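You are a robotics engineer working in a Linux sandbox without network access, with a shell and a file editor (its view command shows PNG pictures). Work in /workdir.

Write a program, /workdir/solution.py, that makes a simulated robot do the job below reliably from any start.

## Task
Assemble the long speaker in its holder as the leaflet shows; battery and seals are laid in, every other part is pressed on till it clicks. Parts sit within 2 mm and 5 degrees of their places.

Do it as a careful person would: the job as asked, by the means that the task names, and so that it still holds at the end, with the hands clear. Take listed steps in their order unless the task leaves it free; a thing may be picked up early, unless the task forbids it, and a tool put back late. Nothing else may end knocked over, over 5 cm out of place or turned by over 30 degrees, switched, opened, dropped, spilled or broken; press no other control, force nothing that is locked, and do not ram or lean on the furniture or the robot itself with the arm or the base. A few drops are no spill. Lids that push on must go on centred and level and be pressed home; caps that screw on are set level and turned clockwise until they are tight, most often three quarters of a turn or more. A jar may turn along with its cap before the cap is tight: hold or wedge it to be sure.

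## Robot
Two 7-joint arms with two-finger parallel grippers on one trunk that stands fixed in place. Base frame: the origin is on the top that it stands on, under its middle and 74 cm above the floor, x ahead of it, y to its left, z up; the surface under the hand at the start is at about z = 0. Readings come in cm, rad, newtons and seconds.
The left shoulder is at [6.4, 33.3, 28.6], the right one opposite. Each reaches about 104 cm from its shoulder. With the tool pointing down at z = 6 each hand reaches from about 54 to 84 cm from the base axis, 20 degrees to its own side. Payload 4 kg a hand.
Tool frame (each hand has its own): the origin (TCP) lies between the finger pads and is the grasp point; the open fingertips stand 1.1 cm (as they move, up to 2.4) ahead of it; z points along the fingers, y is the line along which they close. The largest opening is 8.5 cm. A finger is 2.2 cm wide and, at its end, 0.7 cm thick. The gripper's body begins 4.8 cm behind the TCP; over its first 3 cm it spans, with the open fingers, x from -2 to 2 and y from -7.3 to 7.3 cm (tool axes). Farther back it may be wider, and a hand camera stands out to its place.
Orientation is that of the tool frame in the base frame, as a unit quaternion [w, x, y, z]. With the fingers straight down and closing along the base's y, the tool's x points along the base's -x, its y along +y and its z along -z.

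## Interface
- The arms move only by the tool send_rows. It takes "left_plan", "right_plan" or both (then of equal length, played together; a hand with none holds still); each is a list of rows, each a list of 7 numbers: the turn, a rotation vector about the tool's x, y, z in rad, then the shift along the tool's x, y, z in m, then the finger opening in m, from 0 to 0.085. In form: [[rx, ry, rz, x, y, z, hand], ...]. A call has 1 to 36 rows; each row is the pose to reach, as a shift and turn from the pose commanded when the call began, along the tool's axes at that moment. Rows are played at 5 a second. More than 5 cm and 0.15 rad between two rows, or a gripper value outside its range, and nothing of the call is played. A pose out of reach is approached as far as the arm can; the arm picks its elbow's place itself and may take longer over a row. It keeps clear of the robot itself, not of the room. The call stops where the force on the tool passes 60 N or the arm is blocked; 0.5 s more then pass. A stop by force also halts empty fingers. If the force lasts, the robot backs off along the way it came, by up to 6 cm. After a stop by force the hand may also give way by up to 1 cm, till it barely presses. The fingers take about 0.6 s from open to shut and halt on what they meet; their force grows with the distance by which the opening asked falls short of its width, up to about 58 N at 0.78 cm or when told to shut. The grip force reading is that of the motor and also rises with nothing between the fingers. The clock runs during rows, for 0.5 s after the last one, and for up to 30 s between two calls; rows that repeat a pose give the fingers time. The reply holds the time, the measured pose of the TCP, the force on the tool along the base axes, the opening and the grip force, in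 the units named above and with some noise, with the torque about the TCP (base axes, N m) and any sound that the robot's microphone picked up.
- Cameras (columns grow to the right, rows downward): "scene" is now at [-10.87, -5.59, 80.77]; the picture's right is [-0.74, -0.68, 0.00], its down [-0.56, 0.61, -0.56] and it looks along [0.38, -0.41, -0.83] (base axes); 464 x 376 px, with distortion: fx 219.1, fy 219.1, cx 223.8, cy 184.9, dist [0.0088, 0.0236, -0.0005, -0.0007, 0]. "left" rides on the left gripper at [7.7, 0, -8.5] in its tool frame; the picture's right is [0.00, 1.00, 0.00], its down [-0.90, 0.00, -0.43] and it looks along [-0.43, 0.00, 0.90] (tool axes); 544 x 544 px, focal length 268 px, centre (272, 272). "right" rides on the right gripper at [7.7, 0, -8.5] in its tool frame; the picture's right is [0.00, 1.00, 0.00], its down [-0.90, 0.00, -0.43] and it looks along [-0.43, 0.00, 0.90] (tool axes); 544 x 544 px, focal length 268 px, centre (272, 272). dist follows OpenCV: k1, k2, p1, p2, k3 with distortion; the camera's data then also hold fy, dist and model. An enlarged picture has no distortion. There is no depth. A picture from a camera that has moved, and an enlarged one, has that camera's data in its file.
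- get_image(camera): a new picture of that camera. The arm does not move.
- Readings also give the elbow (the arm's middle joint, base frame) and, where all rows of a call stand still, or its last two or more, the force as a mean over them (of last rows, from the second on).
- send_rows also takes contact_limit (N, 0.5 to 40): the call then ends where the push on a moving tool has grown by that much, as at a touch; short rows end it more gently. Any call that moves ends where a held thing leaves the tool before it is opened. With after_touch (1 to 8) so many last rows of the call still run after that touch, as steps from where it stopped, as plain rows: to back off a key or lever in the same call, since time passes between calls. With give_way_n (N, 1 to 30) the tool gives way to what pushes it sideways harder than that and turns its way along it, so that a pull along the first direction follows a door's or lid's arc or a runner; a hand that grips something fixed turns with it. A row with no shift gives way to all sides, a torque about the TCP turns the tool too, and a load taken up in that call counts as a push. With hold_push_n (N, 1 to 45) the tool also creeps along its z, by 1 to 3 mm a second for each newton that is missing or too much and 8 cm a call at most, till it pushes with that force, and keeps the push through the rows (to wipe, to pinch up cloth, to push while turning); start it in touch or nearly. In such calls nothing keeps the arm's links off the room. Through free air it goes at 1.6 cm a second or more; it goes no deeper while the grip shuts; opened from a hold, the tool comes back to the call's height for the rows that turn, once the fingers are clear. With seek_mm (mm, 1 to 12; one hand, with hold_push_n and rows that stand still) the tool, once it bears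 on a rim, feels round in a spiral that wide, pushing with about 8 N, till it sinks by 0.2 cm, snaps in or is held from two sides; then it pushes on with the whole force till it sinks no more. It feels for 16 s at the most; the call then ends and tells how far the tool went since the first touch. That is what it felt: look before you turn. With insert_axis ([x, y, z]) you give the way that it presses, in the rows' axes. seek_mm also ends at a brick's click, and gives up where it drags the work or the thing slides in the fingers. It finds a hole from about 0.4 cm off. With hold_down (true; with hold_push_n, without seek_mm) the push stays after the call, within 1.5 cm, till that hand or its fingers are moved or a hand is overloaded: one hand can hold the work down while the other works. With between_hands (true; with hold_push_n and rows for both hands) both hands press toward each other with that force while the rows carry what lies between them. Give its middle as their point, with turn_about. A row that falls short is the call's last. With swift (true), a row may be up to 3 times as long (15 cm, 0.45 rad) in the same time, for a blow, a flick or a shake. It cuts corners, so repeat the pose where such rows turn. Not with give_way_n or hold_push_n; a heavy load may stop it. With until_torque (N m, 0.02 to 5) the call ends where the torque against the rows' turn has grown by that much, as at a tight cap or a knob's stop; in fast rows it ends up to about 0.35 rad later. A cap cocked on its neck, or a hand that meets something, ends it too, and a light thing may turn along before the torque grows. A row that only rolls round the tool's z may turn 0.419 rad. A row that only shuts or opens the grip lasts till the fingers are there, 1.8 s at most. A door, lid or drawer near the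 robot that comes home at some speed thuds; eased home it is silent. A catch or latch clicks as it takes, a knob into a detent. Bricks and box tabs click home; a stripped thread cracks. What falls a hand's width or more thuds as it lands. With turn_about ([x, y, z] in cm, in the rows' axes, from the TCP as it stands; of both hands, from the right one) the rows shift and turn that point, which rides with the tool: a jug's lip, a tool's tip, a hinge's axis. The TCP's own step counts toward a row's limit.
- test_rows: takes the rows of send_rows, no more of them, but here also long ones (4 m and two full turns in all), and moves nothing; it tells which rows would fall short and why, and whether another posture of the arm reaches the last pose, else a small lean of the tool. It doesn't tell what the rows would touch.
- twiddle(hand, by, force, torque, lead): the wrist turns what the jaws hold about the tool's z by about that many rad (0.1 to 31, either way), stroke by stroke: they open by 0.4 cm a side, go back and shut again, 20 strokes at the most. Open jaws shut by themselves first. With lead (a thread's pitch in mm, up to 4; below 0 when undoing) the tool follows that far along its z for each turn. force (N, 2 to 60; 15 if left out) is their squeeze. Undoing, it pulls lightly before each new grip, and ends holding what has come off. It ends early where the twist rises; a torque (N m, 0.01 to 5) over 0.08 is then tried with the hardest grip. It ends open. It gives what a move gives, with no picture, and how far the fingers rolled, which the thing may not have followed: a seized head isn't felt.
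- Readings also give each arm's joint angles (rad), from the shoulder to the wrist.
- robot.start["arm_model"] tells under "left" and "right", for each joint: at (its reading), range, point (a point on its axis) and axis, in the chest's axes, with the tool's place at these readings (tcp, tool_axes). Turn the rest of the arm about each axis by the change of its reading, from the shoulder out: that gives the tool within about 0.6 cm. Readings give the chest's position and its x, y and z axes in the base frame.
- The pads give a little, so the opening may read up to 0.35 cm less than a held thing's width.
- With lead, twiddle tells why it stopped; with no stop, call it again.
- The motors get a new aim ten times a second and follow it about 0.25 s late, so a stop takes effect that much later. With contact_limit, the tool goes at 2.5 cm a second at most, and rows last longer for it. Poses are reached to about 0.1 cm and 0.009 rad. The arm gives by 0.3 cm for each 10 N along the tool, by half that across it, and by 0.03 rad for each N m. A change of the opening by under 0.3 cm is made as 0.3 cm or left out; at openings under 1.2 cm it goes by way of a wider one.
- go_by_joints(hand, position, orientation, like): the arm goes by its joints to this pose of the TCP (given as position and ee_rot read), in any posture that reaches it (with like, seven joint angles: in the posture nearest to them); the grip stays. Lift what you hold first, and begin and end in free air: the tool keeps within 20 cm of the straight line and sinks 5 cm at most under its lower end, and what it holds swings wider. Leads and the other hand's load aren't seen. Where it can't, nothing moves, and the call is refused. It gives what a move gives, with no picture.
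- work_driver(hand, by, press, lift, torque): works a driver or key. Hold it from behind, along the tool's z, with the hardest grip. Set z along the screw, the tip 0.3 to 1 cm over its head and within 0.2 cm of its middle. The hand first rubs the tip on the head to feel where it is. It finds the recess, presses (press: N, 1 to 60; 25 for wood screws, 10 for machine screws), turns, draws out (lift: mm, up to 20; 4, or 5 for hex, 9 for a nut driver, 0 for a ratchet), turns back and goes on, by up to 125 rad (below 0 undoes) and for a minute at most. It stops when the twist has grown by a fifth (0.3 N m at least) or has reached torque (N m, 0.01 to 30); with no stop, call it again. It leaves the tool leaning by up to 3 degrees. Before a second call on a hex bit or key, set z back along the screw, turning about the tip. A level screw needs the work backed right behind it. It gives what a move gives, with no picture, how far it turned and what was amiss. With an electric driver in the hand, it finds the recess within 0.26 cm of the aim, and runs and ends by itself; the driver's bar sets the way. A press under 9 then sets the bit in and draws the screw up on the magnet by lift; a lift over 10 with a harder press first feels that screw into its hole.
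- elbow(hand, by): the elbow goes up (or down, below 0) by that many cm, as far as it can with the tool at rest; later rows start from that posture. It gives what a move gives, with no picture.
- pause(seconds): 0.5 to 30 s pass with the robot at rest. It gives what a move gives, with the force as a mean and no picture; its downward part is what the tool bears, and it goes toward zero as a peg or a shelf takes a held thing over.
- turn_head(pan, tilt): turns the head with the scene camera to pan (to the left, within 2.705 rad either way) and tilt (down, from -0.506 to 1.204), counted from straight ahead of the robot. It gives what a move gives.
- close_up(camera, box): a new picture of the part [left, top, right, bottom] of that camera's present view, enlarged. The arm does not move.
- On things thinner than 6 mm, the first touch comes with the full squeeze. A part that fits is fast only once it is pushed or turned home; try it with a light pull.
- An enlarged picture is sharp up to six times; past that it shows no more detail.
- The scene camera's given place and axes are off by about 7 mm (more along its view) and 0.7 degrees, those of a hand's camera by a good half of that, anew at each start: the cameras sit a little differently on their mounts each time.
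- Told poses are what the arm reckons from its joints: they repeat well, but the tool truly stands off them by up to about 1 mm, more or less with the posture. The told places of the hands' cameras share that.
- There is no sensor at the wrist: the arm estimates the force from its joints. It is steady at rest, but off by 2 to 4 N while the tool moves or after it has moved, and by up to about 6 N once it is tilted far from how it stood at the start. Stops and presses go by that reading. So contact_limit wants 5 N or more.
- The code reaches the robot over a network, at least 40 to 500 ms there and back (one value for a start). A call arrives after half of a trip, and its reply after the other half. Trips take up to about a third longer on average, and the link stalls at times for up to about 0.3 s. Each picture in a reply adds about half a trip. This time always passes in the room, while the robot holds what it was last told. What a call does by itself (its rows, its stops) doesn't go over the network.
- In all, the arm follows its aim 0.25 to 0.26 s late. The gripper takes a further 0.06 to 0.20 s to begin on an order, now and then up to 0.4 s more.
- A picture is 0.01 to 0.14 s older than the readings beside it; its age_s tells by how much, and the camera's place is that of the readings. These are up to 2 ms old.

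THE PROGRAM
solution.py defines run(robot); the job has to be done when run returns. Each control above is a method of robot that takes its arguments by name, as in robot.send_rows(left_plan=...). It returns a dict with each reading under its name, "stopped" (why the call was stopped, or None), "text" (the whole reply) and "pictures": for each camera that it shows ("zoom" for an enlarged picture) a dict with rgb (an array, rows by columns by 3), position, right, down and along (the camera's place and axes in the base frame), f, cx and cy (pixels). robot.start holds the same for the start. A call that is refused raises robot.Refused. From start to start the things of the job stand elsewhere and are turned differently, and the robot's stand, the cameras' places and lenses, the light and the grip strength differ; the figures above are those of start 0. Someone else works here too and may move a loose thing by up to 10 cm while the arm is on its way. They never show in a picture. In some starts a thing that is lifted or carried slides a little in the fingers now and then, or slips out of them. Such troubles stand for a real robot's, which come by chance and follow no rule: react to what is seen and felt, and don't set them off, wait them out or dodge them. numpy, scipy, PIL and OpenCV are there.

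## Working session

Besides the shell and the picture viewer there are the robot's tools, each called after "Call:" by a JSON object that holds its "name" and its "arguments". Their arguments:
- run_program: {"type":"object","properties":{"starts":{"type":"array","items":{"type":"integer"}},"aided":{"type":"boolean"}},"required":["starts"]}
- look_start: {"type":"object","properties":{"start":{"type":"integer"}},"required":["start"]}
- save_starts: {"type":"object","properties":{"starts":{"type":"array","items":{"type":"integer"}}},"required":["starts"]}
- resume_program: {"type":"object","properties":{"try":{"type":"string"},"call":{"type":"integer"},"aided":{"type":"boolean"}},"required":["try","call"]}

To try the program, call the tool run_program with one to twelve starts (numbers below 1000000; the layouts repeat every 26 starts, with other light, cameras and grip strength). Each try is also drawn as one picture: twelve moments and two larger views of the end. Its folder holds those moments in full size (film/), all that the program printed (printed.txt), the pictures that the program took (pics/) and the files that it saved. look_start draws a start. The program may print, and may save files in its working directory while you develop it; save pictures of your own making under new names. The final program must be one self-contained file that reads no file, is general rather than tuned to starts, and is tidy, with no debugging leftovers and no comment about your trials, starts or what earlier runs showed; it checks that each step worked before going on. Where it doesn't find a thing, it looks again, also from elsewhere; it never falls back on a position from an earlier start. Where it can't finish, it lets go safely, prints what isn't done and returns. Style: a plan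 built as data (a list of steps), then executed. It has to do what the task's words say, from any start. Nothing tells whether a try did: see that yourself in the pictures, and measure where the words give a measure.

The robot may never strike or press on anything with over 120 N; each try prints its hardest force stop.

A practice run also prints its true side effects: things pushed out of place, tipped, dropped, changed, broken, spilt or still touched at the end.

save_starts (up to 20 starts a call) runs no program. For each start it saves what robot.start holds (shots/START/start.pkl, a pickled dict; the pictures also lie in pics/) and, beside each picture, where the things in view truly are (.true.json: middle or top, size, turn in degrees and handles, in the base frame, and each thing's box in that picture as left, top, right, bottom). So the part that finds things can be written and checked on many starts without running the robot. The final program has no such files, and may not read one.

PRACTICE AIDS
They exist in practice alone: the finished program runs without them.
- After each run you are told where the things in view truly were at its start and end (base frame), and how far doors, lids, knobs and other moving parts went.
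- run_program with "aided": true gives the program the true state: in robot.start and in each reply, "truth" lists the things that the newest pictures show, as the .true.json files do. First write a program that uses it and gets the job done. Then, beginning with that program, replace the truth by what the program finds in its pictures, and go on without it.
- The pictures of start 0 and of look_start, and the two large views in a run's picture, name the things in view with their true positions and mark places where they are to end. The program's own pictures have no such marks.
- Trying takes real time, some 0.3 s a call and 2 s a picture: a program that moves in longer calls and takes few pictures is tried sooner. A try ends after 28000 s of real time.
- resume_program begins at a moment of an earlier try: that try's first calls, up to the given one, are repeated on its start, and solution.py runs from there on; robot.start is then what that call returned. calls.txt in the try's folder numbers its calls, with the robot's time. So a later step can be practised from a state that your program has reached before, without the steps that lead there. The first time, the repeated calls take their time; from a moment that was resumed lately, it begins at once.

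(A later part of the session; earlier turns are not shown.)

```bash
cd /workdir && wc -l src/*.py dev/*.py && cat src/a_geom.py src/b_models.py
```

```text
   207 src/a_geom.py
   201 src/b_models.py
   146 src/c_vision.py
   207 src/d_arms.py
   213 src/e_room.py
    95 src/f_survey.py
   100 src/g_scene.py
   395 src/h_job.py
    75 dev/base.py
    13 dev/cal1.py
    18 dev/cal2.py
    39 dev/cal3.py
    38 dev/cal4.py
    24 dev/cal5.py
    13 dev/cal6.py
    12 dev/cal7.py
    97 dev/dbg.py
    15 dev/e1.py
   107 dev/lab.py
    26 dev/lab2.py
    11 dev/mont.py
     5 dev/sub.py
     9 dev/t1.py
    11 dev/t10.py
    22 dev/t11.py
     8 dev/t12.py
    11 dev/t13.py
    15 dev/t14.py
    37 dev/t2.py
    20 dev/t3.py
    10 dev/t4.py
    13 dev/t5.py
    58 dev/t6.py
    13 dev/t7.py
    11 dev/t8.py
    15 dev/t9.py
    13 dev/u1.py
     5 dev/u2.py
    12 dev/u3.py
    50 dev/x1.py
    18 dev/x2.py
    18 dev/x3.py
    14 dev/x4.py
    25 dev/x5.py
     8 dev/x6.py
  2473 total
"""Assembles the long speaker in its holder, step by step as the leaflet shows.

Lengths are in cm and angles in rad unless a name says otherwise. A pose is a 4 x 4 matrix.
"""
from dataclasses import dataclass, field, replace
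from functools import cache
from itertools import islice, product, takewhile

import cv2
import numpy as np
from scipy import fft
from scipy.spatial.transform import Rotation


# ---------------------------------------------------------------- poses

def turn(axis, angle):
    cos, sin = np.cos(angle), np.sin(angle)
    if axis == "y":
        return np.array([[cos, 0, sin], [0, 1, 0], [-sin, 0, cos]])
    return np.array([[cos, -sin, 0], [sin, cos, 0], [0, 0, 1]])


def pose(position=(0, 0, 0), axes=None):
    result = np.eye(4)
    result[:3, 3] = position
    if axes is not None:
        result[:3, :3] = axes
    return result


def flat_pose(x, y, z, yaw):
    return pose((x, y, z), turn("z", yaw))


def nudge(step):
    """The pose for a step (x, y, z, rotation vector)."""
    return pose(step[:3], Rotation.from_rotvec(step[3:]).as_matrix())


def step_of(frame):
    return np.r_[frame[:3, 3], Rotation.from_matrix(frame[:3, :3]).as_rotvec()]


def inverse(frame):
    return pose(-frame[:3, :3].T @ frame[:3, 3], frame[:3, :3].T)


def carry(frame, points):
    return np.asarray(points, float) @ frame[:3, :3].T + frame[:3, 3]


def shifted(frame, by):
    return pose(frame[:3, 3] + by, frame[:3, :3])


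def at_height(frame, height):
    return pose((*frame[:2, 3], height), frame[:3, :3])


def on_table(frame):
    return flat_pose(*frame[:2, 3], 0, yaw_of(frame))


def yaw_of(frame):
    return np.arctan2(frame[1, 0], frame[0, 0])


def gap(first, second):
    """The distance between two poses, seen from above."""
    return np.linalg.norm(first[:2, 3] - second[:2, 3])


def unit(vectors):
    return vectors / np.maximum(np.linalg.norm(vectors, axis=-1, keepdims=True), 1e-9)


# ---------------------------------------------------------------- shapes

UP = np.array([0.0, 0.0, 1.0])


@dataclass(frozen=True)
class Block:
    """An upright prism over a rectangle with round corners; holes are blocks taken out of it."""
    x: float
    y: float
    length: float
    width: float
    foot: float
    top: float
    corner: float = 0.0
    bevel: float = 0.0
    holes: tuple = ()
    edges: str = "top foot side"
    colour: str = ""

    def moved(self, x, y, z):
        return replace(self, x=self.x + x, y=self.y + y, foot=self.foot + z, top=self.top + z,
                       holes=tuple(hole.moved(x, y, z) for hole in self.holes))

    def outside(self, points):
        """How far points lie outside the outline, seen from above."""
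        a = np.abs(points[..., 0] - self.x) - self.length / 2 + self.corner
        b = np.abs(points[..., 1] - self.y) - self.width / 2 + self.corner
        side = np.hypot(np.maximum(a, 0), np.maximum(b, 0)) + np.minimum(np.maximum(a, b), 0) - self.corner
        for hole in self.holes:
            side = np.maximum(side, -hole.outside(points))
        return side

    def distance(self, points):
        side = self.outside(points)
        level = np.maximum(self.foot - points[..., 2], points[..., 2] - self.top)
        return np.hypot(np.maximum(side, 0), np.maximum(level, 0)) + np.minimum(np.maximum(side, level), 0)

    def hides(self, eye, points, grow=-0.02):
        """Which of the points the block hides from the eye."""
        low = np.array([self.x - self.length / 2, self.y - self.width / 2, self.foot]) - grow
        high = np.array([self.x + self.length / 2, self.y + self.width / 2, self.top]) + grow
        rays = eye - points + 1e-9
        a, b = (low - points) / rays, (high - points) / rays
        enter = np.maximum(np.minimum(a, b).max(1), 0.004)
        leave = np.minimum(np.maximum(a, b).min(1), 1.0)
        hidden = enter < leave
        along = enter[hidden, None] + (leave - enter)[hidden, None] * np.linspace(0.01, 0.99, 7)
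        inner = points[hidden, None] + along[..., None] * rays[hidden, None]
        hidden[hidden] = (self.outside(inner) < grow).any(1)
        return hidden

    def outline(self, spacing):
        """Points round the outline, with their outward normals."""
        half = np.array([self.length, self.width]) / 2 - self.corner
        corners = half * np.array([[1, 1], [-1, 1], [-1, -1], [1, -1]])
        points, angles = [], []
        for k in range(4):
            start, end = corners[k - 1], corners[k]
            for t in spread(np.linalg.norm(end - start), spacing):
                points.append(start + (end - start) * t)
                angles.append(k * np.pi / 2)
            for t in spread(self.corner * np.pi / 2, spacing):
                points.append(end)
                angles.append((k + t) * np.pi / 2)
        normals = np.c_[np.cos(angles), np.sin(angles), np.zeros(len(angles))]
        return np.c_[np.reshape(points, (-1, 2)) + (self.x, self.y), normals[:, 2]] + self.corner * normals, normals

    def edge_samples(self, spacing, sign=1):
        """Rows of (core point, one face's normal, the other's, radius) along the block's edges."""
        points, normals = self.outline(spacing)
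        normals = normals * sign
        rows = []
        for name, level, face in (("top", self.top, UP), ("foot", self.foot, -UP)):
            if name in self.edges:
                core = points + level * UP - self.bevel * (normals + face)
                rows.append(np.c_[core, normals, np.tile(np.r_[face, self.bevel], (len(core), 1))])
        if "side" in self.edges and sign > 0:
            radius, height = max(self.corner, self.bevel), self.top - self.foot - 2 * self.bevel
            for a, b in ((1, 1), (-1, 1), (-1, -1), (1, -1)):
                x, y = self.x + a * (self.length / 2 - radius), self.y + b * (self.width / 2 - radius)
                for t in spread(height, spacing):
                    rows.append([[x, y, self.foot + self.bevel + t * height, a, 0, 0, 0, b, 0, radius]])
        rows += [hole.edge_samples(spacing, -1) for hole in self.holes]
        return np.vstack(rows) if rows else np.zeros((0, 10))


def spread(length, spacing):
    count = int(length / spacing + 0.4321)
    return (np.arange(count) + 0.5) / max(count, 1)


def rod(x, y, diameter, foot, top, **rest):
    return Block(x, y, diameter, diameter, foot, top, diameter / 2, **rest)


class Shape:
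    """A body made of blocks."""

    def __init__(self, spacing, *blocks):
        self.blocks = blocks
        self.samples = np.vstack([block.edge_samples(spacing) for block in blocks])
        self.low = np.min([(b.x - b.length / 2, b.y - b.width / 2, b.foot) for b in blocks], axis=0)
        self.high = np.max([(b.x + b.length / 2, b.y + b.width / 2, b.top) for b in blocks], axis=0)
        self.middle = (self.low + self.high) / 2
        self.corners = np.stack(np.meshgrid(*zip(self.low, self.high)), axis=-1).reshape(-1, 3)
        self.radius = np.linalg.norm(self.high - self.low) / 2
        self.box = Block(*self.middle[:2], *(self.high - self.low)[:2], self.low[2], self.high[2])

    def distance(self, points):
        return np.min([block.distance(points) for block in self.blocks], axis=0)

    def hides(self, eye, points, grow=-0.02):
        hidden = self.box.hides(eye, points, max(grow, 0.01))
        if hidden.any():
            hidden[hidden] = np.any([block.hides(eye, points[hidden], grow) for block in self.blocks], axis=0)
        return hidden

    def edges_seen(self, eye):
        """Points and directions of the edges that an eye (in the shape's frame) sees."""
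        core, first, second = self.samples[:, :3], self.samples[:, 3:6], self.samples[:, 6:9]
        radius = self.samples[:, 9]
        sight, along, middle = unit(eye - core), np.cross(first, second), unit(first + second)
        faces = ((first * sight).sum(1) > 0).astype(int) + ((second * sight).sum(1) > 0)
        grazing = unit(np.cross(along, sight))
        grazing *= np.sign((grazing * middle).sum(1, keepdims=True))
        points = core + radius[:, None] * np.where(faces[:, None] == 1, grazing, middle)
        keep = (faces == 1) | (faces == 2) & (radius < 0.13)
        keep[keep] = ~self.hides(eye, points[keep] + 0.02 * sight[keep], -0.02 - self.blocks[0].bevel / 3)
        return points[keep], along[keep]


# ---------------------------------------------------------------- the speaker and its parts

BOTH = (1, -1)
ALONG, ACROSS = 0.0, np.pi / 2


@dataclass(frozen=True)
class Grip:
    """Where the fingers take a part: at (x, y), closing in a direction, on faces between two heights.

    They let go by opening by the slack and sliding along x. A grip that cannot seat the part only moves it.
    """
    x: float
    direction: float
    width: float
    low: float
    high: float
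    slack: float = 0.5
    squeeze: float = 0.4
    slide: float = 0.0
    drop: float = 0.0
    seats: bool = True
    y: float = 0.0


def tips(x, opening, height, *directions):
    """Ways to set the fingertips on top of a part."""
    return tuple(Grip(x, direction, opening, height, height + 0.05, slack=0) for direction in directions)


@dataclass(frozen=True, eq=False)
class Kind:
    """A kind of part; it looks the same in so many turns about its upright axis. One with presses clicks home."""
    name: str
    shape: Shape
    turns: int
    grips: tuple
    presses: tuple = ()


ROUND = 24

FITTINGS = Shape(
    0.08,
    *(Block(x, 0, 0.25, 1.6, 1.2, 1.9, edges="top") for x in (-8.375, -1.625)),
    *(Block(x, 1.3 * side, 0.8, 0.3, 1.2, 1.9, edges="top") for x in (-7.2, -3.6) for side in BOTH),
    *(rod(x, 1.7 * side, 0.8, 1.2, 1.8, edges="top") for x in (1.2, 6.4, 8.4) for side in BOTH))

SHELL = Shape(
    0.12,
    Block(0, 0, 19, 5.6, 0.8, 4.8, 0.5, edges="top", holes=(Block(0, 0, 18.4, 5, 1.2, 4.8, 0.2, edges="top"),)),
    Block(0, 0, 19, 5.6, 0.8, 1.2, 0.5, edges=""),
    *FITTINGS.blocks)

HOLDER = Shape(
    0.2,
    Block(0, 0, 23.6, 9.6, 0, 0.8, edges="top"),
    *(Block(6.5 * end, 3.41 * side, 2.95, 1.15, 0.8, 2.6, bevel=0.15, colour="blue") for end in BOTH for side in BOTH),
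    *(Block(10.11 * end, 0, 1.15, 2.95, 0.8, 2.6, bevel=0.15, colour="blue") for end in BOTH))

SHELL_IN_HOLDER = Shape(0.15, *SHELL.blocks, *HOLDER.blocks)

BATTERY = Kind("battery", Shape(
    0.08,
    Block(0, 0, 6.4, 2.2, 0, 1.6, 0.3, 0.3),
    Block(0, 0, 4.8, 1.6, 1.5, 1.61, edges="", colour="blue"),
    *(Block(2.4 * end, 0, 0.002, 1.7, 1.5, 1.62, edges="top") for end in BOTH)),
    2, (Grip(2.75, ACROSS, 2.2, 0.8, 1.6, slack=0.1, slide=1.9),
        Grip(0, ACROSS, 2.2, 0.3, 1.4, seats=False), Grip(0, ALONG, 6.4, 0.3, 1.4, seats=False)))

CLIP = Kind("clip", Shape(
    0.05,
    Block(0, 0, 1.4, 2.9, 1.0, 1.3, bevel=0.06, edges="top side", colour="white"),
    *(Block(0, 1.3 * side, 1.4, 0.3, 0, 1.0, edges="foot side") for side in BOTH)),
    2, (Grip(0, ALONG, 1.4, 0.93, 1.3), Grip(0, ACROSS, 2.9, 0.93, 1.3, seats=False),
        Grip(0, ALONG, 1.4, 0.5, 1.3, seats=False, y=1.1)),
    tips(0, 0, 1.3, ALONG, ACROSS))

BOARD = Kind("board", Shape(
    0.08,
    Block(0, 0, 8.2, 4.4, 0, 0.16, colour="green",
          holes=(rod(-3.6, -1.7, 0.47, 0, 0.16, edges="top"), rod(1.6, 1.7, 0.47, 0, 0.16, edges="top"))),
    Block(-2.7, 0, 1.8, 0.8, 0.16, 0.56, colour="black"),
    *(Block(0.2 + 0.3525 * fin, 0, 0.19, 1.6, 0.16, 1.56, edges="top") for fin in range(-2, 3)),
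    *(Block(2.8, y, 1.2, 1.2, 0.16, 0.86, edges="top") for y in (1.1, -1.5)),
    rod(2.8, 1.1, 0.6, 0.86, 4.35, bevel=0.12, edges="top side"),
    rod(2.8, -1.5, 0.6, 0.86, 4.15, bevel=0.12, edges="top side"),
    *(rod(x, y, 0.56, 0.16, 0.86, edges="top") for x, y in ((-1.2, 1.6), (-0.4, 1.7), (0.4, -1.7)))),
    1, (Grip(0.2, ACROSS, 1.6, 0.96, 1.56, slack=0.4), Grip(0.2, ALONG, 1.6, 0.96, 1.56, slack=0.4)),
    tips(0.2, 0, 1.56, ALONG, ACROSS))

MODULE = Kind("module", Shape(
    0.05,
    Block(0, 0, 2.4, 1.4, 0.4, 0.6, edges="top side", colour="red"),
    *(Block(0, 0.575 * side, 2.4, 0.25, 0, 0.4, edges="foot side") for side in BOTH),
    Block(0, 0, 1.6, 1.15, 0.6, 1.0, edges="top side")),
    2, (Grip(0, ACROSS, 1.4, 0.12, 0.6), Grip(0, ALONG, 2.4, 0.12, 0.6, seats=False),
        Grip(0.8, ACROSS, 1.4, 0.12, 0.6, seats=False), Grip(0, ALONG, 2.4, 0.12, 0.6, seats=False, y=0.45)),
    tips(0, 0, 1.0, ALONG, ACROSS))

BAFFLE = Kind("baffle", Shape(
    0.1,
    Block(0, 0, 19, 5.6, 0.6, 1.0, 0.5, colour="black",
          holes=(*(rod(x, 0, 3.3, 0.6, 1.0, edges="foot") for x in (-6.6, 2.8)), rod(-1.9, 0, 2.85, 0.6, 1.0),
                 *(rod(7.6, y, 0.78, 0.6, 1.0) for y in (1.1, -1.5)))),
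    *(rod(x, 0, 3.6, 1.0, 1.35, edges="top", holes=(rod(x, 0, 3.3, 1.0, 1.35, edges="top"),)) for x in (-6.6, 2.8)),
    *(rod(x, 2.3 * side, 0.32, 1.0, 1.7, edges="") for x in (-9, 5.2) for side in BOTH),
    *(Block(0, 2.325 * side, 17, 0.25, 0, 0.6, edges="") for side in BOTH)),
    1, (Grip(0.3, ACROSS, 5.6, 0.6, 1.0, slack=0.8), *(Grip(5 * end, ACROSS, 5.6, 0.3, 1.0, seats=False) for end in BOTH)),
    tips(0.3, 3.8, 1.0, ACROSS))

SEAL = Kind("seal", Shape(
    0.06,
    rod(0, 0, 4.4, 0, 0.4, colour="orange", holes=(rod(0, 0, 3.7, 0, 0.4),))),
    ROUND, (Grip(1.88, ALONG, 0.65, 0.16, 0.4, slack=0.7, squeeze=0.65, drop=0.2),))

DRIVER = Kind("driver", Shape(
    0.06,
    rod(0, 0, 4.4, 1.87, 2.37, colour="black"),
    rod(0, 0, 3.22, 2.37, 2.4, edges="top", holes=(rod(0, 0, 2.5, 2.36, 2.38, edges="top"),)),
    rod(0, 0, 1.0, 2.37, 2.45, edges="", colour="copper"),
    rod(0, 0, 3.2, 1.55, 1.87, edges=""),
    rod(0, 0, 2.2, 0, 1.55, edges="")),
    ROUND, (Grip(0, ALONG, 4.4, 1.9, 2.37),), tips(0, 3.3, 2.37, ALONG))

DISC = Kind("bass disc", Shape(
    0.06,
    rod(0, 0, 3.6, 0.5, 0.9, colour="black"),
    rod(0, 0, 2.2, 0.9, 1.6, bevel=0.08, edges="top side"),
    rod(0, 0, 2.75, 0, 0.5, edges="")),
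    ROUND, (Grip(0, ALONG, 2.2, 1.0, 1.55),), tips(0, 0, 1.6, ALONG))

BUTTON = Kind("button", Shape(0.04, rod(0, 0, 1.4, 0, 1.1, bevel=0.08, colour="orange")),
              ROUND, (Grip(0, ALONG, 1.4, 0.25, 1.05),), tips(0, 0, 1.1, ALONG))

KNOB = Kind("knob", Shape(0.05, rod(0, 0, 1.97, 0, 1.5, bevel=0.1, colour="black")),
            ROUND, (Grip(0, ALONG, 2.0, 0.4, 1.45),), tips(0, 0, 1.5, ALONG))

GRILLE = Kind("grille", Shape(
    0.1,
    Block(0, 0, 15.2, 5.6, 0, 1.6, 0.5, colour="white", holes=(Block(0, 0, 14.36, 4.76, 1.5, 1.6, edges="top"),)),
    Block(0, 0, 14.36, 4.76, 1.3, 1.5, edges="", colour="black")),
    2, (Grip(0, ACROSS, 5.6, 0.4, 1.6, slack=0.8), *(Grip(x, ACROSS, 5.6, 0.3, 1.6, seats=False) for x in (3, 5.8))),
    tips(0, 4.4, 1.6, ACROSS))


# ---------------------------------------------------------------- the gripper

WIDE_OPEN = 8.5
DOWN = np.diag([-1.0, 1.0, -1.0])
MOUNT = pose((7.7, 0, -8.44), Rotation.from_euler("zy", (np.pi / 2, -0.4459)).as_matrix())


def tip_ahead(opening):
    """How far the fingertips stand ahead of the tool's origin."""
    return np.sqrt(33.05 - (opening / 2 - 0.57) ** 2) - 3.3


@cache
def gripper_shape(opening):
    """What the gripper hides from its own camera."""
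    half, tip = opening / 2, tip_ahead(opening)
    fingers = [Block(0, side * (half + inner + thick / 2), wide, thick, tip - foot, tip - top, edges="")
               for side in BOTH
               for wide, inner, thick, top, foot in ((2.2, 0, 0.7, 0, 3.8), (1.5, 0.7, 0.7, 0.6, 3.8),
                                                     (2.8, 0.1, 3.4, 3.7, 6.5), (4.0, -0.3, 4.5, 5.5, 9.0))]
    return Shape(1.0, *fingers, Block(0, 0, 2.4, 8, -12, -4.8, edges=""), rod(0, 0, 7.6, -12, -7.2, edges=""))


@cache
def gripper_balls(opening):
    """Balls (x, y, z, radius) in the tool's frame that cover the hand and keep it clear of things."""
    half, tip = opening / 2, tip_ahead(opening)
    pads = [(x, y, back, 0) for x in np.linspace(-1.1, 1.1, 5) for y in (0.12, 0.72) for back in (0, 0.5, 1.2, 2.0, 3.0)]
    carriers = [(x, 1.33, back, 0) for x in (-0.75, 0, 0.75) for back in (1.0, 1.7, 2.4, 3.1, 3.7)]
    knuckles = [(x, y, back, radius) for x in (-0.5, 0.5)
                for y, back, radius in ((1.2, 4.7, 0.9), (2.3, 5.3, 1.1), (2.0, 7.0, 1.8), (1.5, 9.0, 2.0))]
    fingers = [(x, side * (half + y), tip - back, radius) for x, y, back, radius in pads + carriers + knuckles
               for side in BOTH]
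    body = [(0, 0, -7.3, 2.6), (0, 4.6, -9.5, 2.6), (0, -4.6, -9.5, 2.6), (8.2, 0, -9.8, 3.6), (5, 0, -12.5, 3.0),
            *((0, 0, -z, 4.8) for z in (12, 16, 20, 24, 28, 31))]
    return np.array(fingers + body)


class FingerEdges:
    """Edges of the wide open gripper that its own camera sees."""
    LINES = (((1.1, 4.88, -2.5), (1.1, 4.88, 0.4)), ((1.1, 4.39, -2.5), (1.1, 4.39, 0.4)),
             ((-1.1, 4.25, -2.4), (-1.1, 4.25, 0.4)), ((1.1, 4.45, -2.62), (1.1, 4.8, -2.62)),
             ((0.95, 4.4, 0.94), (0.95, 4.8, 0.94)), ((1.13, 0.85, -4.87), (1.13, 1.4, -4.87)),
             ((1.13, 0.1, -5.045), (1.13, 0.7, -4.895)))

    def __init__(self):
        ends = np.array([np.multiply(line, (1, side, 1)) for line in self.LINES for side in BOTH])
        share = np.linspace(0, 1, 16)[:, None, None]
        self.points = (ends[:, 0] * (1 - share) + ends[:, 1] * share).reshape(-1, 3)
        self.directions = np.tile(unit(ends[:, 1] - ends[:, 0]), (len(share), 1))

    def edges_seen(self, eye):
        return self.points, self.directions
```

```bash
cd /workdir && cat src/c_vision.py src/d_arms.py
```

```text
# ---------------------------------------------------------------- fitting shapes to pictures

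def camera_pose(picture):
    left, _, right = np.linalg.svd(np.c_[picture["right"], picture["down"], picture["along"]])
    return pose(picture["position"], left @ right)


class View:
    """A picture with its camera's pose, and the (shape, frame) pairs that may hide things in it."""

    def __init__(self, picture, camera, hiders=()):
        self.rgb, self.camera, self.hiders = picture["rgb"], camera, list(hiders)
        self.eye, self.size = camera[:3, 3], np.array(self.rgb.shape[1::-1])
        self.focal, self.centre = picture["f"], np.array([picture["cx"], picture["cy"]]) - 0.5
        self.tone = np.log(cv2.GaussianBlur(self.rgb.astype(np.float32), (0, 0), 0.8) + 20)

    def depth(self, points):
        return np.maximum((points - self.eye) @ self.camera[:3, 2], 1e-3)

    def project(self, points):
        return self.centre + self.focal * ((points - self.eye) @ self.camera[:3, :2]) / self.depth(points)[..., None]

    def shows(self, points):
        pixels = self.project(points)
        seen = ((pixels > 4) & (pixels < self.size - 5)).all(1)
        for shape, frame in self.hiders:
            back = inverse(frame)
            seen[seen] = ~shape.hides(carry(back, self.eye), carry(back, points[seen]), 0.06)
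        return seen

    def edges(self, shape, frame):
        """The shape's visible edge points, their pixels and the edges' normals in the picture."""
        points, directions = shape.edges_seen(carry(inverse(frame), self.eye))
        points, directions = carry(frame, points), directions @ frame[:3, :3].T
        seen = self.shows(points)
        points, pixels = points[seen], self.project(points[seen])
        tangents = unit(self.project(points + 1e-3 * directions[seen]) - pixels)
        return points, pixels, tangents[:, ::-1] * (-1, 1)

    def apart(self, shape, first, second):
        """How far apart the shape looks in two frames."""
        points = [carry(frame, shape.corners) for frame in (first, second)]
        pixels = np.linalg.norm(self.project(points[0]) - self.project(points[1]), axis=1)
        return (pixels * self.depth(points[0])).mean() / self.focal

    def nearest_edges(self, pixels, normals, reach):
        """For each pixel, the way along its normal to the likeliest edge, and that edge's weight."""
        span = int(3 * reach) + 3
        steps = np.arange(-span, span + 0.1, 0.5)
        line = pixels[:, None] + steps[:, None] * normals[:, None]
        aside = normals[:, None, ::-1] * (-1, 1)
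        profile = np.mean([sample(self.tone, line + k * aside) for k in range(-2, 3)], axis=0)
        slope, steps = np.linalg.norm(profile[:, 4:] - profile[:, :-4], axis=2) / 2, steps[3:-3]
        before, here, after = slope[:, :-2], slope[:, 1:-1], slope[:, 2:]
        weight = (here >= before) * (here > after) * (here > 0.012) * here / (here + 0.06)
        weight = weight * np.exp(-steps ** 2 / (2 * reach ** 2))
        best = np.arange(len(pixels)), weight.argmax(1)
        bend = np.minimum(before[best] - 2 * here[best] + after[best], -1e-9)
        return steps[best[1]] + 0.5 * np.clip(0.5 * (before[best] - after[best]) / bend, -1, 1), weight[best]

    def agreement(self, shape, frame, pivot, steps, grain):
        """How well the shape's edges lie along those in the picture after each of the pivot's steps."""
        points, _, normals = self.edges(shape, frame)
        if len(points) < 3:
            return np.zeros(len(steps))
        few = slice(None, None, len(points) // 160 + 1)
        local, blur = carry(inverse(pivot), points[few]), grain * self.focal / np.median(self.depth(points))
        moved = carry(pivot, local @ Rotation.from_rotvec(steps[:, 3:]).as_matrix().transpose(0, 2, 1) + steps[:, None, :3])
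        pixels = self.project(moved).clip(0, self.size - 1)
        low, high = np.maximum(pixels.min((0, 1)) - 8, 0).astype(int), (pixels.max((0, 1)) + 8).astype(int)
        field = cv2.GaussianBlur(edge_field(self.tone[low[1]:high[1], low[0]:high[0]]), (0, 0), max(blur, 0.5))
        return (sample(field, pixels - low) * doubled(normals[few])).sum(2).mean(1)


def sample(image, pixels):
    return cv2.remap(image, pixels.astype(np.float32), None, cv2.INTER_LINEAR, borderMode=cv2.BORDER_REPLICATE)


def doubled(directions):
    """Directions in a plane with their angles doubled, so that opposite ones are the same."""
    x, y = directions[..., 0], directions[..., 1]
    return np.stack([x * x - y * y, 2 * x * y], axis=-1)


def edge_field(tone):
    """For each pixel, the doubled normal of the edge through it, as long as the edge is clear (up to 1)."""
    slopes = np.stack([cv2.Sobel(tone, cv2.CV_32F, *order, scale=1 / 8) for order in ((1, 0), (0, 1))], axis=-1)
    strength = np.sqrt((slopes ** 2).sum((2, 3)))
    return doubled(slopes).sum(2) / (strength * (strength + 0.08) + 1e-9)[..., None]


@dataclass
class Fit:
    frame: np.ndarray
    match: float


SCATTER = np.random.default_rng(0).normal(size=(5000, 6))


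def find(views, shape, frame, leeway, pivot=None, grain=0.06):
    """The best fit from the frame itself and from the likeliest of many poses round it."""
    pivot = frame if pivot is None else pivot
    steps, starts = SCATTER * leeway, [np.zeros(6)]
    scores = sum(view.agreement(shape, frame, pivot, steps, grain) for view in views)
    for _ in range(3):
        starts.append(steps[scores.argmax()])
        scores[np.linalg.norm((steps - starts[-1]) * (1, 1, 1, 3, 3, 3), axis=1) < 3 * grain] = -1
    return max((fit(views, shape, frame, leeway, pivot, 2 * grain, start) for start in starts), key=lambda found: found.match)


def fit(views, shape, frame, leeway, pivot=None, reach=0.15, step=(0, 0, 0, 0, 0, 0)):
    """Moves the frame, beginning with the step, till the shape's edges lie on those in the views.

    The leeway tells how far it is likely to move along and about the pivot's axes.
    """
    pivot = frame if pivot is None else pivot
    held, stiffness = inverse(pivot) @ frame, np.diag(1 / np.maximum(leeway, 1e-5) ** 2)
    step, match = np.array(step, float), 0.0
    for width in np.geomspace(reach, 0.02, 5).tolist() + [0.02]:
        now = pivot @ nudge(step)
        rows = np.vstack([edge_rows(view, shape, now @ held, now, width) for view in views])
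        if len(rows) < 12:
            return Fit(frame, 0.0)
        slopes, gaps, scales, weights = rows[:, :6], rows[:, 6], rows[:, 7], rows[:, 8]
        change = np.zeros(6)
        for _ in range(4):
            trust = weights / (1 + ((gaps - slopes @ change) / scales) ** 2) * 40 / len(rows) / (scales / 2) ** 2
            change = np.linalg.solve((slopes.T * trust) @ slopes + stiffness, (slopes.T * trust) @ gaps - stiffness @ step)
        step, match = step + change, weights.mean()
    return Fit(pivot @ nudge(step) @ held, match)


def edge_rows(view, shape, frame, pivot, width):
    """For each edge point: its slopes by a step of the pivot, its gap, the gap's scale and a weight."""
    points, pixels, normals = view.edges(shape, frame)
    if len(points) < 3:
        return np.zeros((0, 9))
    pixel_size = view.depth(points) / view.focal
    reach = max(width / np.median(pixel_size), 1.0)
    gaps, weights = view.nearest_edges(pixels, normals, reach)
    outward = ((pixels - view.centre) * normals).sum(1) / view.focal
    slopes = np.c_[normals, -outward] @ view.camera[:3, :3].T @ pivot[:3, :3]
    return np.c_[slopes, np.cross(carry(inverse(pivot), points), slopes), gaps * pixel_size, reach * pixel_size, weights]


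# ---------------------------------------------------------------- the arms

UPPER_ARM, FOREARM, WRIST_TO_TOOL = 42.08, 31.43, 30.95
SHOULDER = {"left": np.array([6.0, 33.0, 28.58]), "right": np.array([6.0, -33.0, 28.58])}
JOINT_SIGNS = {"left": np.array([-1, 1, 1, 1, 1, 1, 1]), "right": np.array([1, 1, -1, 1, -1, 1, -1])}
JOINT_LOW = np.array([-2.6, -0.25, 0, 0.3, -2.0, 0.2, -np.pi])
JOINT_HIGH = np.array([2.6, 1.6, 0, 2.5, 2.0, 1.95, np.pi])
HALF_TURN = np.diag([-1.0, -1.0, 1.0])
GIVE = np.array([0.015, 0.015, 0.03])


class Trouble(Exception):
    """A step did not go as it should."""


def joints_for(side, tool):
    """The joint angles for a tool pose, with the elbow up; the arm is stretched where the pose is too far."""
    wrist = tool[:3, 3] - WRIST_TO_TOOL * tool[:3, 2] - SHOULDER[side]
    bend = np.clip((wrist @ wrist - UPPER_ARM ** 2 - FOREARM ** 2) / (2 * UPPER_ARM * FOREARM), -1, 1)
    elbow, swing = np.arccos(bend), np.arctan2(wrist[1], wrist[0])
    lift = np.arctan2(np.hypot(*wrist[:2]), wrist[2]) - np.arctan2(FOREARM * np.sin(elbow), UPPER_ARM + FOREARM * bend)
    rest = (turn("z", swing) @ turn("y", lift + elbow)).T @ tool[:3, :3] @ HALF_TURN
    return np.array([swing, lift, 0, elbow, np.arctan2(rest[1, 2], rest[0, 2]), np.arccos(np.clip(rest[2, 2], -1, 1)),
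                     np.arctan2(rest[2, 1], -rest[2, 0])])


def tool_at(side, joints):
    swing, lift, _, elbow = joints[:4]
    upper, fore = turn("z", swing) @ turn("y", lift), turn("z", swing) @ turn("y", lift + elbow)
    axes = fore @ turn("z", joints[4]) @ turn("y", joints[5]) @ turn("z", joints[6]) @ HALF_TURN
    return pose(SHOULDER[side] + UPPER_ARM * upper[:, 2] + FOREARM * fore[:, 2] + WRIST_TO_TOOL * axes[:, 2], axes)


def arm_balls(side, joints):
    """Balls that cover the upper arm and the forearm."""
    swing = turn("z", joints[0])
    elbow = SHOULDER[side] + UPPER_ARM * swing @ turn("y", joints[1])[:, 2]
    wrist = elbow + FOREARM * swing @ turn("y", joints[1] + joints[3])[:, 2]
    centres = np.vstack([np.linspace(SHOULDER[side], elbow, 6)[2:], np.linspace(elbow, wrist, 5)[1:]])
    return np.c_[centres, np.full(len(centres), 6.0)]


def reaches(side, tool, count=7):
    joints = joints_for(side, tool)
    return ((JOINT_LOW <= joints) & (joints <= JOINT_HIGH))[:count].all()


def between(start, end, stride, swing=0.12):
    """Poses along the straight way from start to end, the end among them."""
    step = step_of(inverse(start) @ end)
    count = int(max(np.linalg.norm(step[:3]) / stride, np.linalg.norm(step[3:]) / swing)) + 1
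    return [start @ nudge(step * (k + 1) / count) for k in range(count)]


class Hand:
    """One arm with its gripper and camera; held is the pose, in the tool's frame, of the part that it holds."""

    def __init__(self, robot, side):
        self.robot, self.side = robot, side
        self.mount_error, self.offset = None, np.zeros(3)
        self.opening, self.clicks = WIDE_OPEN, 0
        self.part, self.held = None, None
        self.read(robot.start)
        self.aim = self.reading

    @property
    def pose(self):
        return shifted(self.reading, self.offset)

    def read(self, reply):
        axes = Rotation.from_quat(np.roll(reply[self.side + "_ee_rot"], -1)).as_matrix()
        self.reading = pose(reply[self.side + "_position"], axes)
        self.force = np.array(reply[self.side + "_wrist_force"])
        self.width = reply[self.side + "_width"]
        self.joints = reply[self.side + "_joint angles"] * JOINT_SIGNS[self.side]
        self.stopped = reply["stopped"]
        self.listen(reply)

    def listen(self, reply):
        self.clicks += "snap" in (reply.get("heard") or "")

    def feel_part(self):
        """Keeps track of the held part, and notices its loss."""
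        if self.part:
            self.part.frame = self.pose @ self.held
            if self.width < self.opening + 0.12 or "left the tool" in (self.stopped or ""):
                self.part = None
                raise Trouble("it is not between the fingers")

    def play(self, poses, loaded=False, **options):
        """Sends the tool through the poses in one call; tells why it was stopped, if it was."""
        goals = [shifted(goal, -self.offset) for goal in poses]
        steps = [step_of(inverse(self.aim) @ goal) for goal in goals]
        rows = [[*step[3:].tolist(), *(step[:3] / 100).tolist(), self.opening / 100] for step in steps]
        try:
            self.read(self.robot.send_rows(**{self.side + "_plan": rows}, **options))
        except self.robot.Refused as refusal:
            raise Trouble(f"a move of the {self.side} hand was refused: {refusal}") from None
        lag = self.reading[:3, 3] - goals[-1][:3, 3]
        if loaded and not self.stopped:
            self.aim = goals[-1]
        elif self.stopped or np.linalg.norm(lag) > 0.4:
            self.aim = shifted(self.reading, -GIVE * self.force)
        elif np.linalg.norm(self.force) < 5:
            self.aim = shifted(pose(goals[-1][:3, 3], self.reading[:3, :3]), 0.35 * lag)
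        else:
            self.aim = goals[-1]
        self.feel_part()
        return self.stopped

    def follow(self, waypoints, stride=3.0, **options):
        """Sends the tool along straight lines; a repeated waypoint is a rest."""
        poses = [shifted(self.aim, self.offset)]
        for waypoint in waypoints:
            poses += between(poses[-1], waypoint, stride)
        for chunk in (poses[first:first + 22] for first in range(1, len(poses), 22)):
            if self.play(chunk, **options) or np.linalg.norm(self.pose[:3, 3] - chunk[-1][:3, 3]) > 0.8:
                return self.stopped or "it fell short"
        return None

    def go(self, *waypoints, stride=3.0, **options):
        """A move that has to arrive."""
        stopped = self.follow([*waypoints, waypoints[-1]], stride, **options)
        if stopped:
            raise Trouble(f"the {self.side} hand did not arrive: {stopped}")

    def swing_to(self, joints):
        """Goes by the joints, which also puts the elbow up; tells whether the arm was willing to."""
        goal = tool_at(self.side, joints)
        orientation = np.roll(Rotation.from_matrix(goal[:3, :3]).as_quat(), 1).tolist()
        try:
            self.read(self.robot.go_by_joints(hand=self.side, position=goal[:3, 3].tolist(), orientation=orientation,
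                                              like=(joints * JOINT_SIGNS[self.side]).tolist()))
        except self.robot.Refused:
            return False
        self.aim = self.reading if self.stopped else pose(goal[:3, 3], self.reading[:3, :3])
        self.feel_part()
        if self.stopped:
            raise Trouble(f"the {self.side} hand did not arrive: {self.stopped}")
        return True

    def winding(self):
        """The whole turns that the last joint has made."""
        return 2 * np.pi * round((self.joints[6] - joints_for(self.side, self.pose)[6]) / (2 * np.pi))

    def rise(self, height, stride=1.5):
        self.go(shifted(self.pose, height * UP), stride=stride)

    def press(self, force, depth):
        """Presses straight down till a click, the force or the depth is reached, and lets up again."""
        start, rest, clicks = self.pose, self.force.clip(-2, 2), self.clicks
        lead, give = np.zeros(3), 0.035
        for _ in range(8):
            missing = force * UP + rest - self.force
            if self.clicks > clicks or missing[2] < 3 or start[2, 3] - self.pose[2, 3] > depth:
                break
            lead -= missing.clip(-14, 14) * (0.015, 0.015, 0.9 * give)
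            if self.play([shifted(start, lead)] * 2, loaded=True):
                break
            give = np.clip((self.pose[2, 3] - start[2, 3] - lead[2]) / max(self.force[2] - rest[2], 3), 0.03, 0.1)
        self.play([at_height(start, self.pose[2, 3] + 0.05)] * 2)

    def set_opening(self, opening):
        self.opening = float(np.clip(opening, 0, WIDE_OPEN))
        self.play([shifted(self.aim, self.offset)] * 2)

    def picture(self, box):
        reply = self.robot.close_up(camera=self.side, box=[float(edge) for edge in box])
        self.listen(reply)
        return reply["pictures"]["zoom"]

    def box_round(self, points):
        """The square part of the camera's view that holds the points."""
        seen = carry(inverse(self.pose @ MOUNT @ self.mount_error), points)
        pixels = np.clip(272 + 267.9 * seen[:, :2] / np.maximum(seen[:, 2:], 1), 0, 544)
        half = np.clip(np.ptp(pixels, axis=0).max() / 2 + 8, 46, 272)
        middle = np.clip((pixels.min(0) + pixels.max(0)) / 2, half, 544 - half)
        return np.r_[middle - half, middle + half]

    def view_of(self, picture, things):
        camera = camera_pose(picture)
        tool = camera @ inverse(MOUNT)
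        self.offset = tool[:3, 3] - self.reading[:3, 3]
        return View(picture, camera @ self.mount_error, [(gripper_shape(round(self.width, 1)), tool), *things])

    def look_at(self, shape, frame, margin, things=()):
        """An enlarged view of a shape and of a margin round it."""
        points = carry(frame, shape.corners + margin * np.sign(shape.corners - shape.middle) * (1, 1, 0))
        return self.view_of(self.picture(self.box_round(points)), things)

    def look_round(self, things):
        """The camera's whole view, put together from four enlarged pictures."""
        tiles = [[self.picture((x, y, x + 272, y + 272)) for x in (0, 272)] for y in (0, 272)]
        whole = np.vstack([np.hstack([tile["rgb"] for tile in row]) for row in tiles])
        return self.view_of({**tiles[0][0], "rgb": whole}, things)

    def calibrate(self):
        """Finds how the camera really sits, from the edges of the open fingers."""
        boxes = ((40, 270, 230, 460), (314, 270, 504, 460), (182, 364, 362, 544))
        views = [View(self.picture(box), MOUNT) for box in boxes]
        rough = find(views, FingerEdges(), np.eye(4), (0.45, 0.45, 0.7, 0.004, 0.004, 0.005), MOUNT, 0.1).frame
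        best = find(views, FingerEdges(), rough, (0.15, 0.15, 0.2, 0.006, 0.006, 0.006), rough @ MOUNT, 0.05)
        if best.match < 0.6:
            raise Trouble(f"the {self.side} camera does not see its fingers well")
        self.mount_error = inverse(best.frame @ MOUNT) @ MOUNT
```

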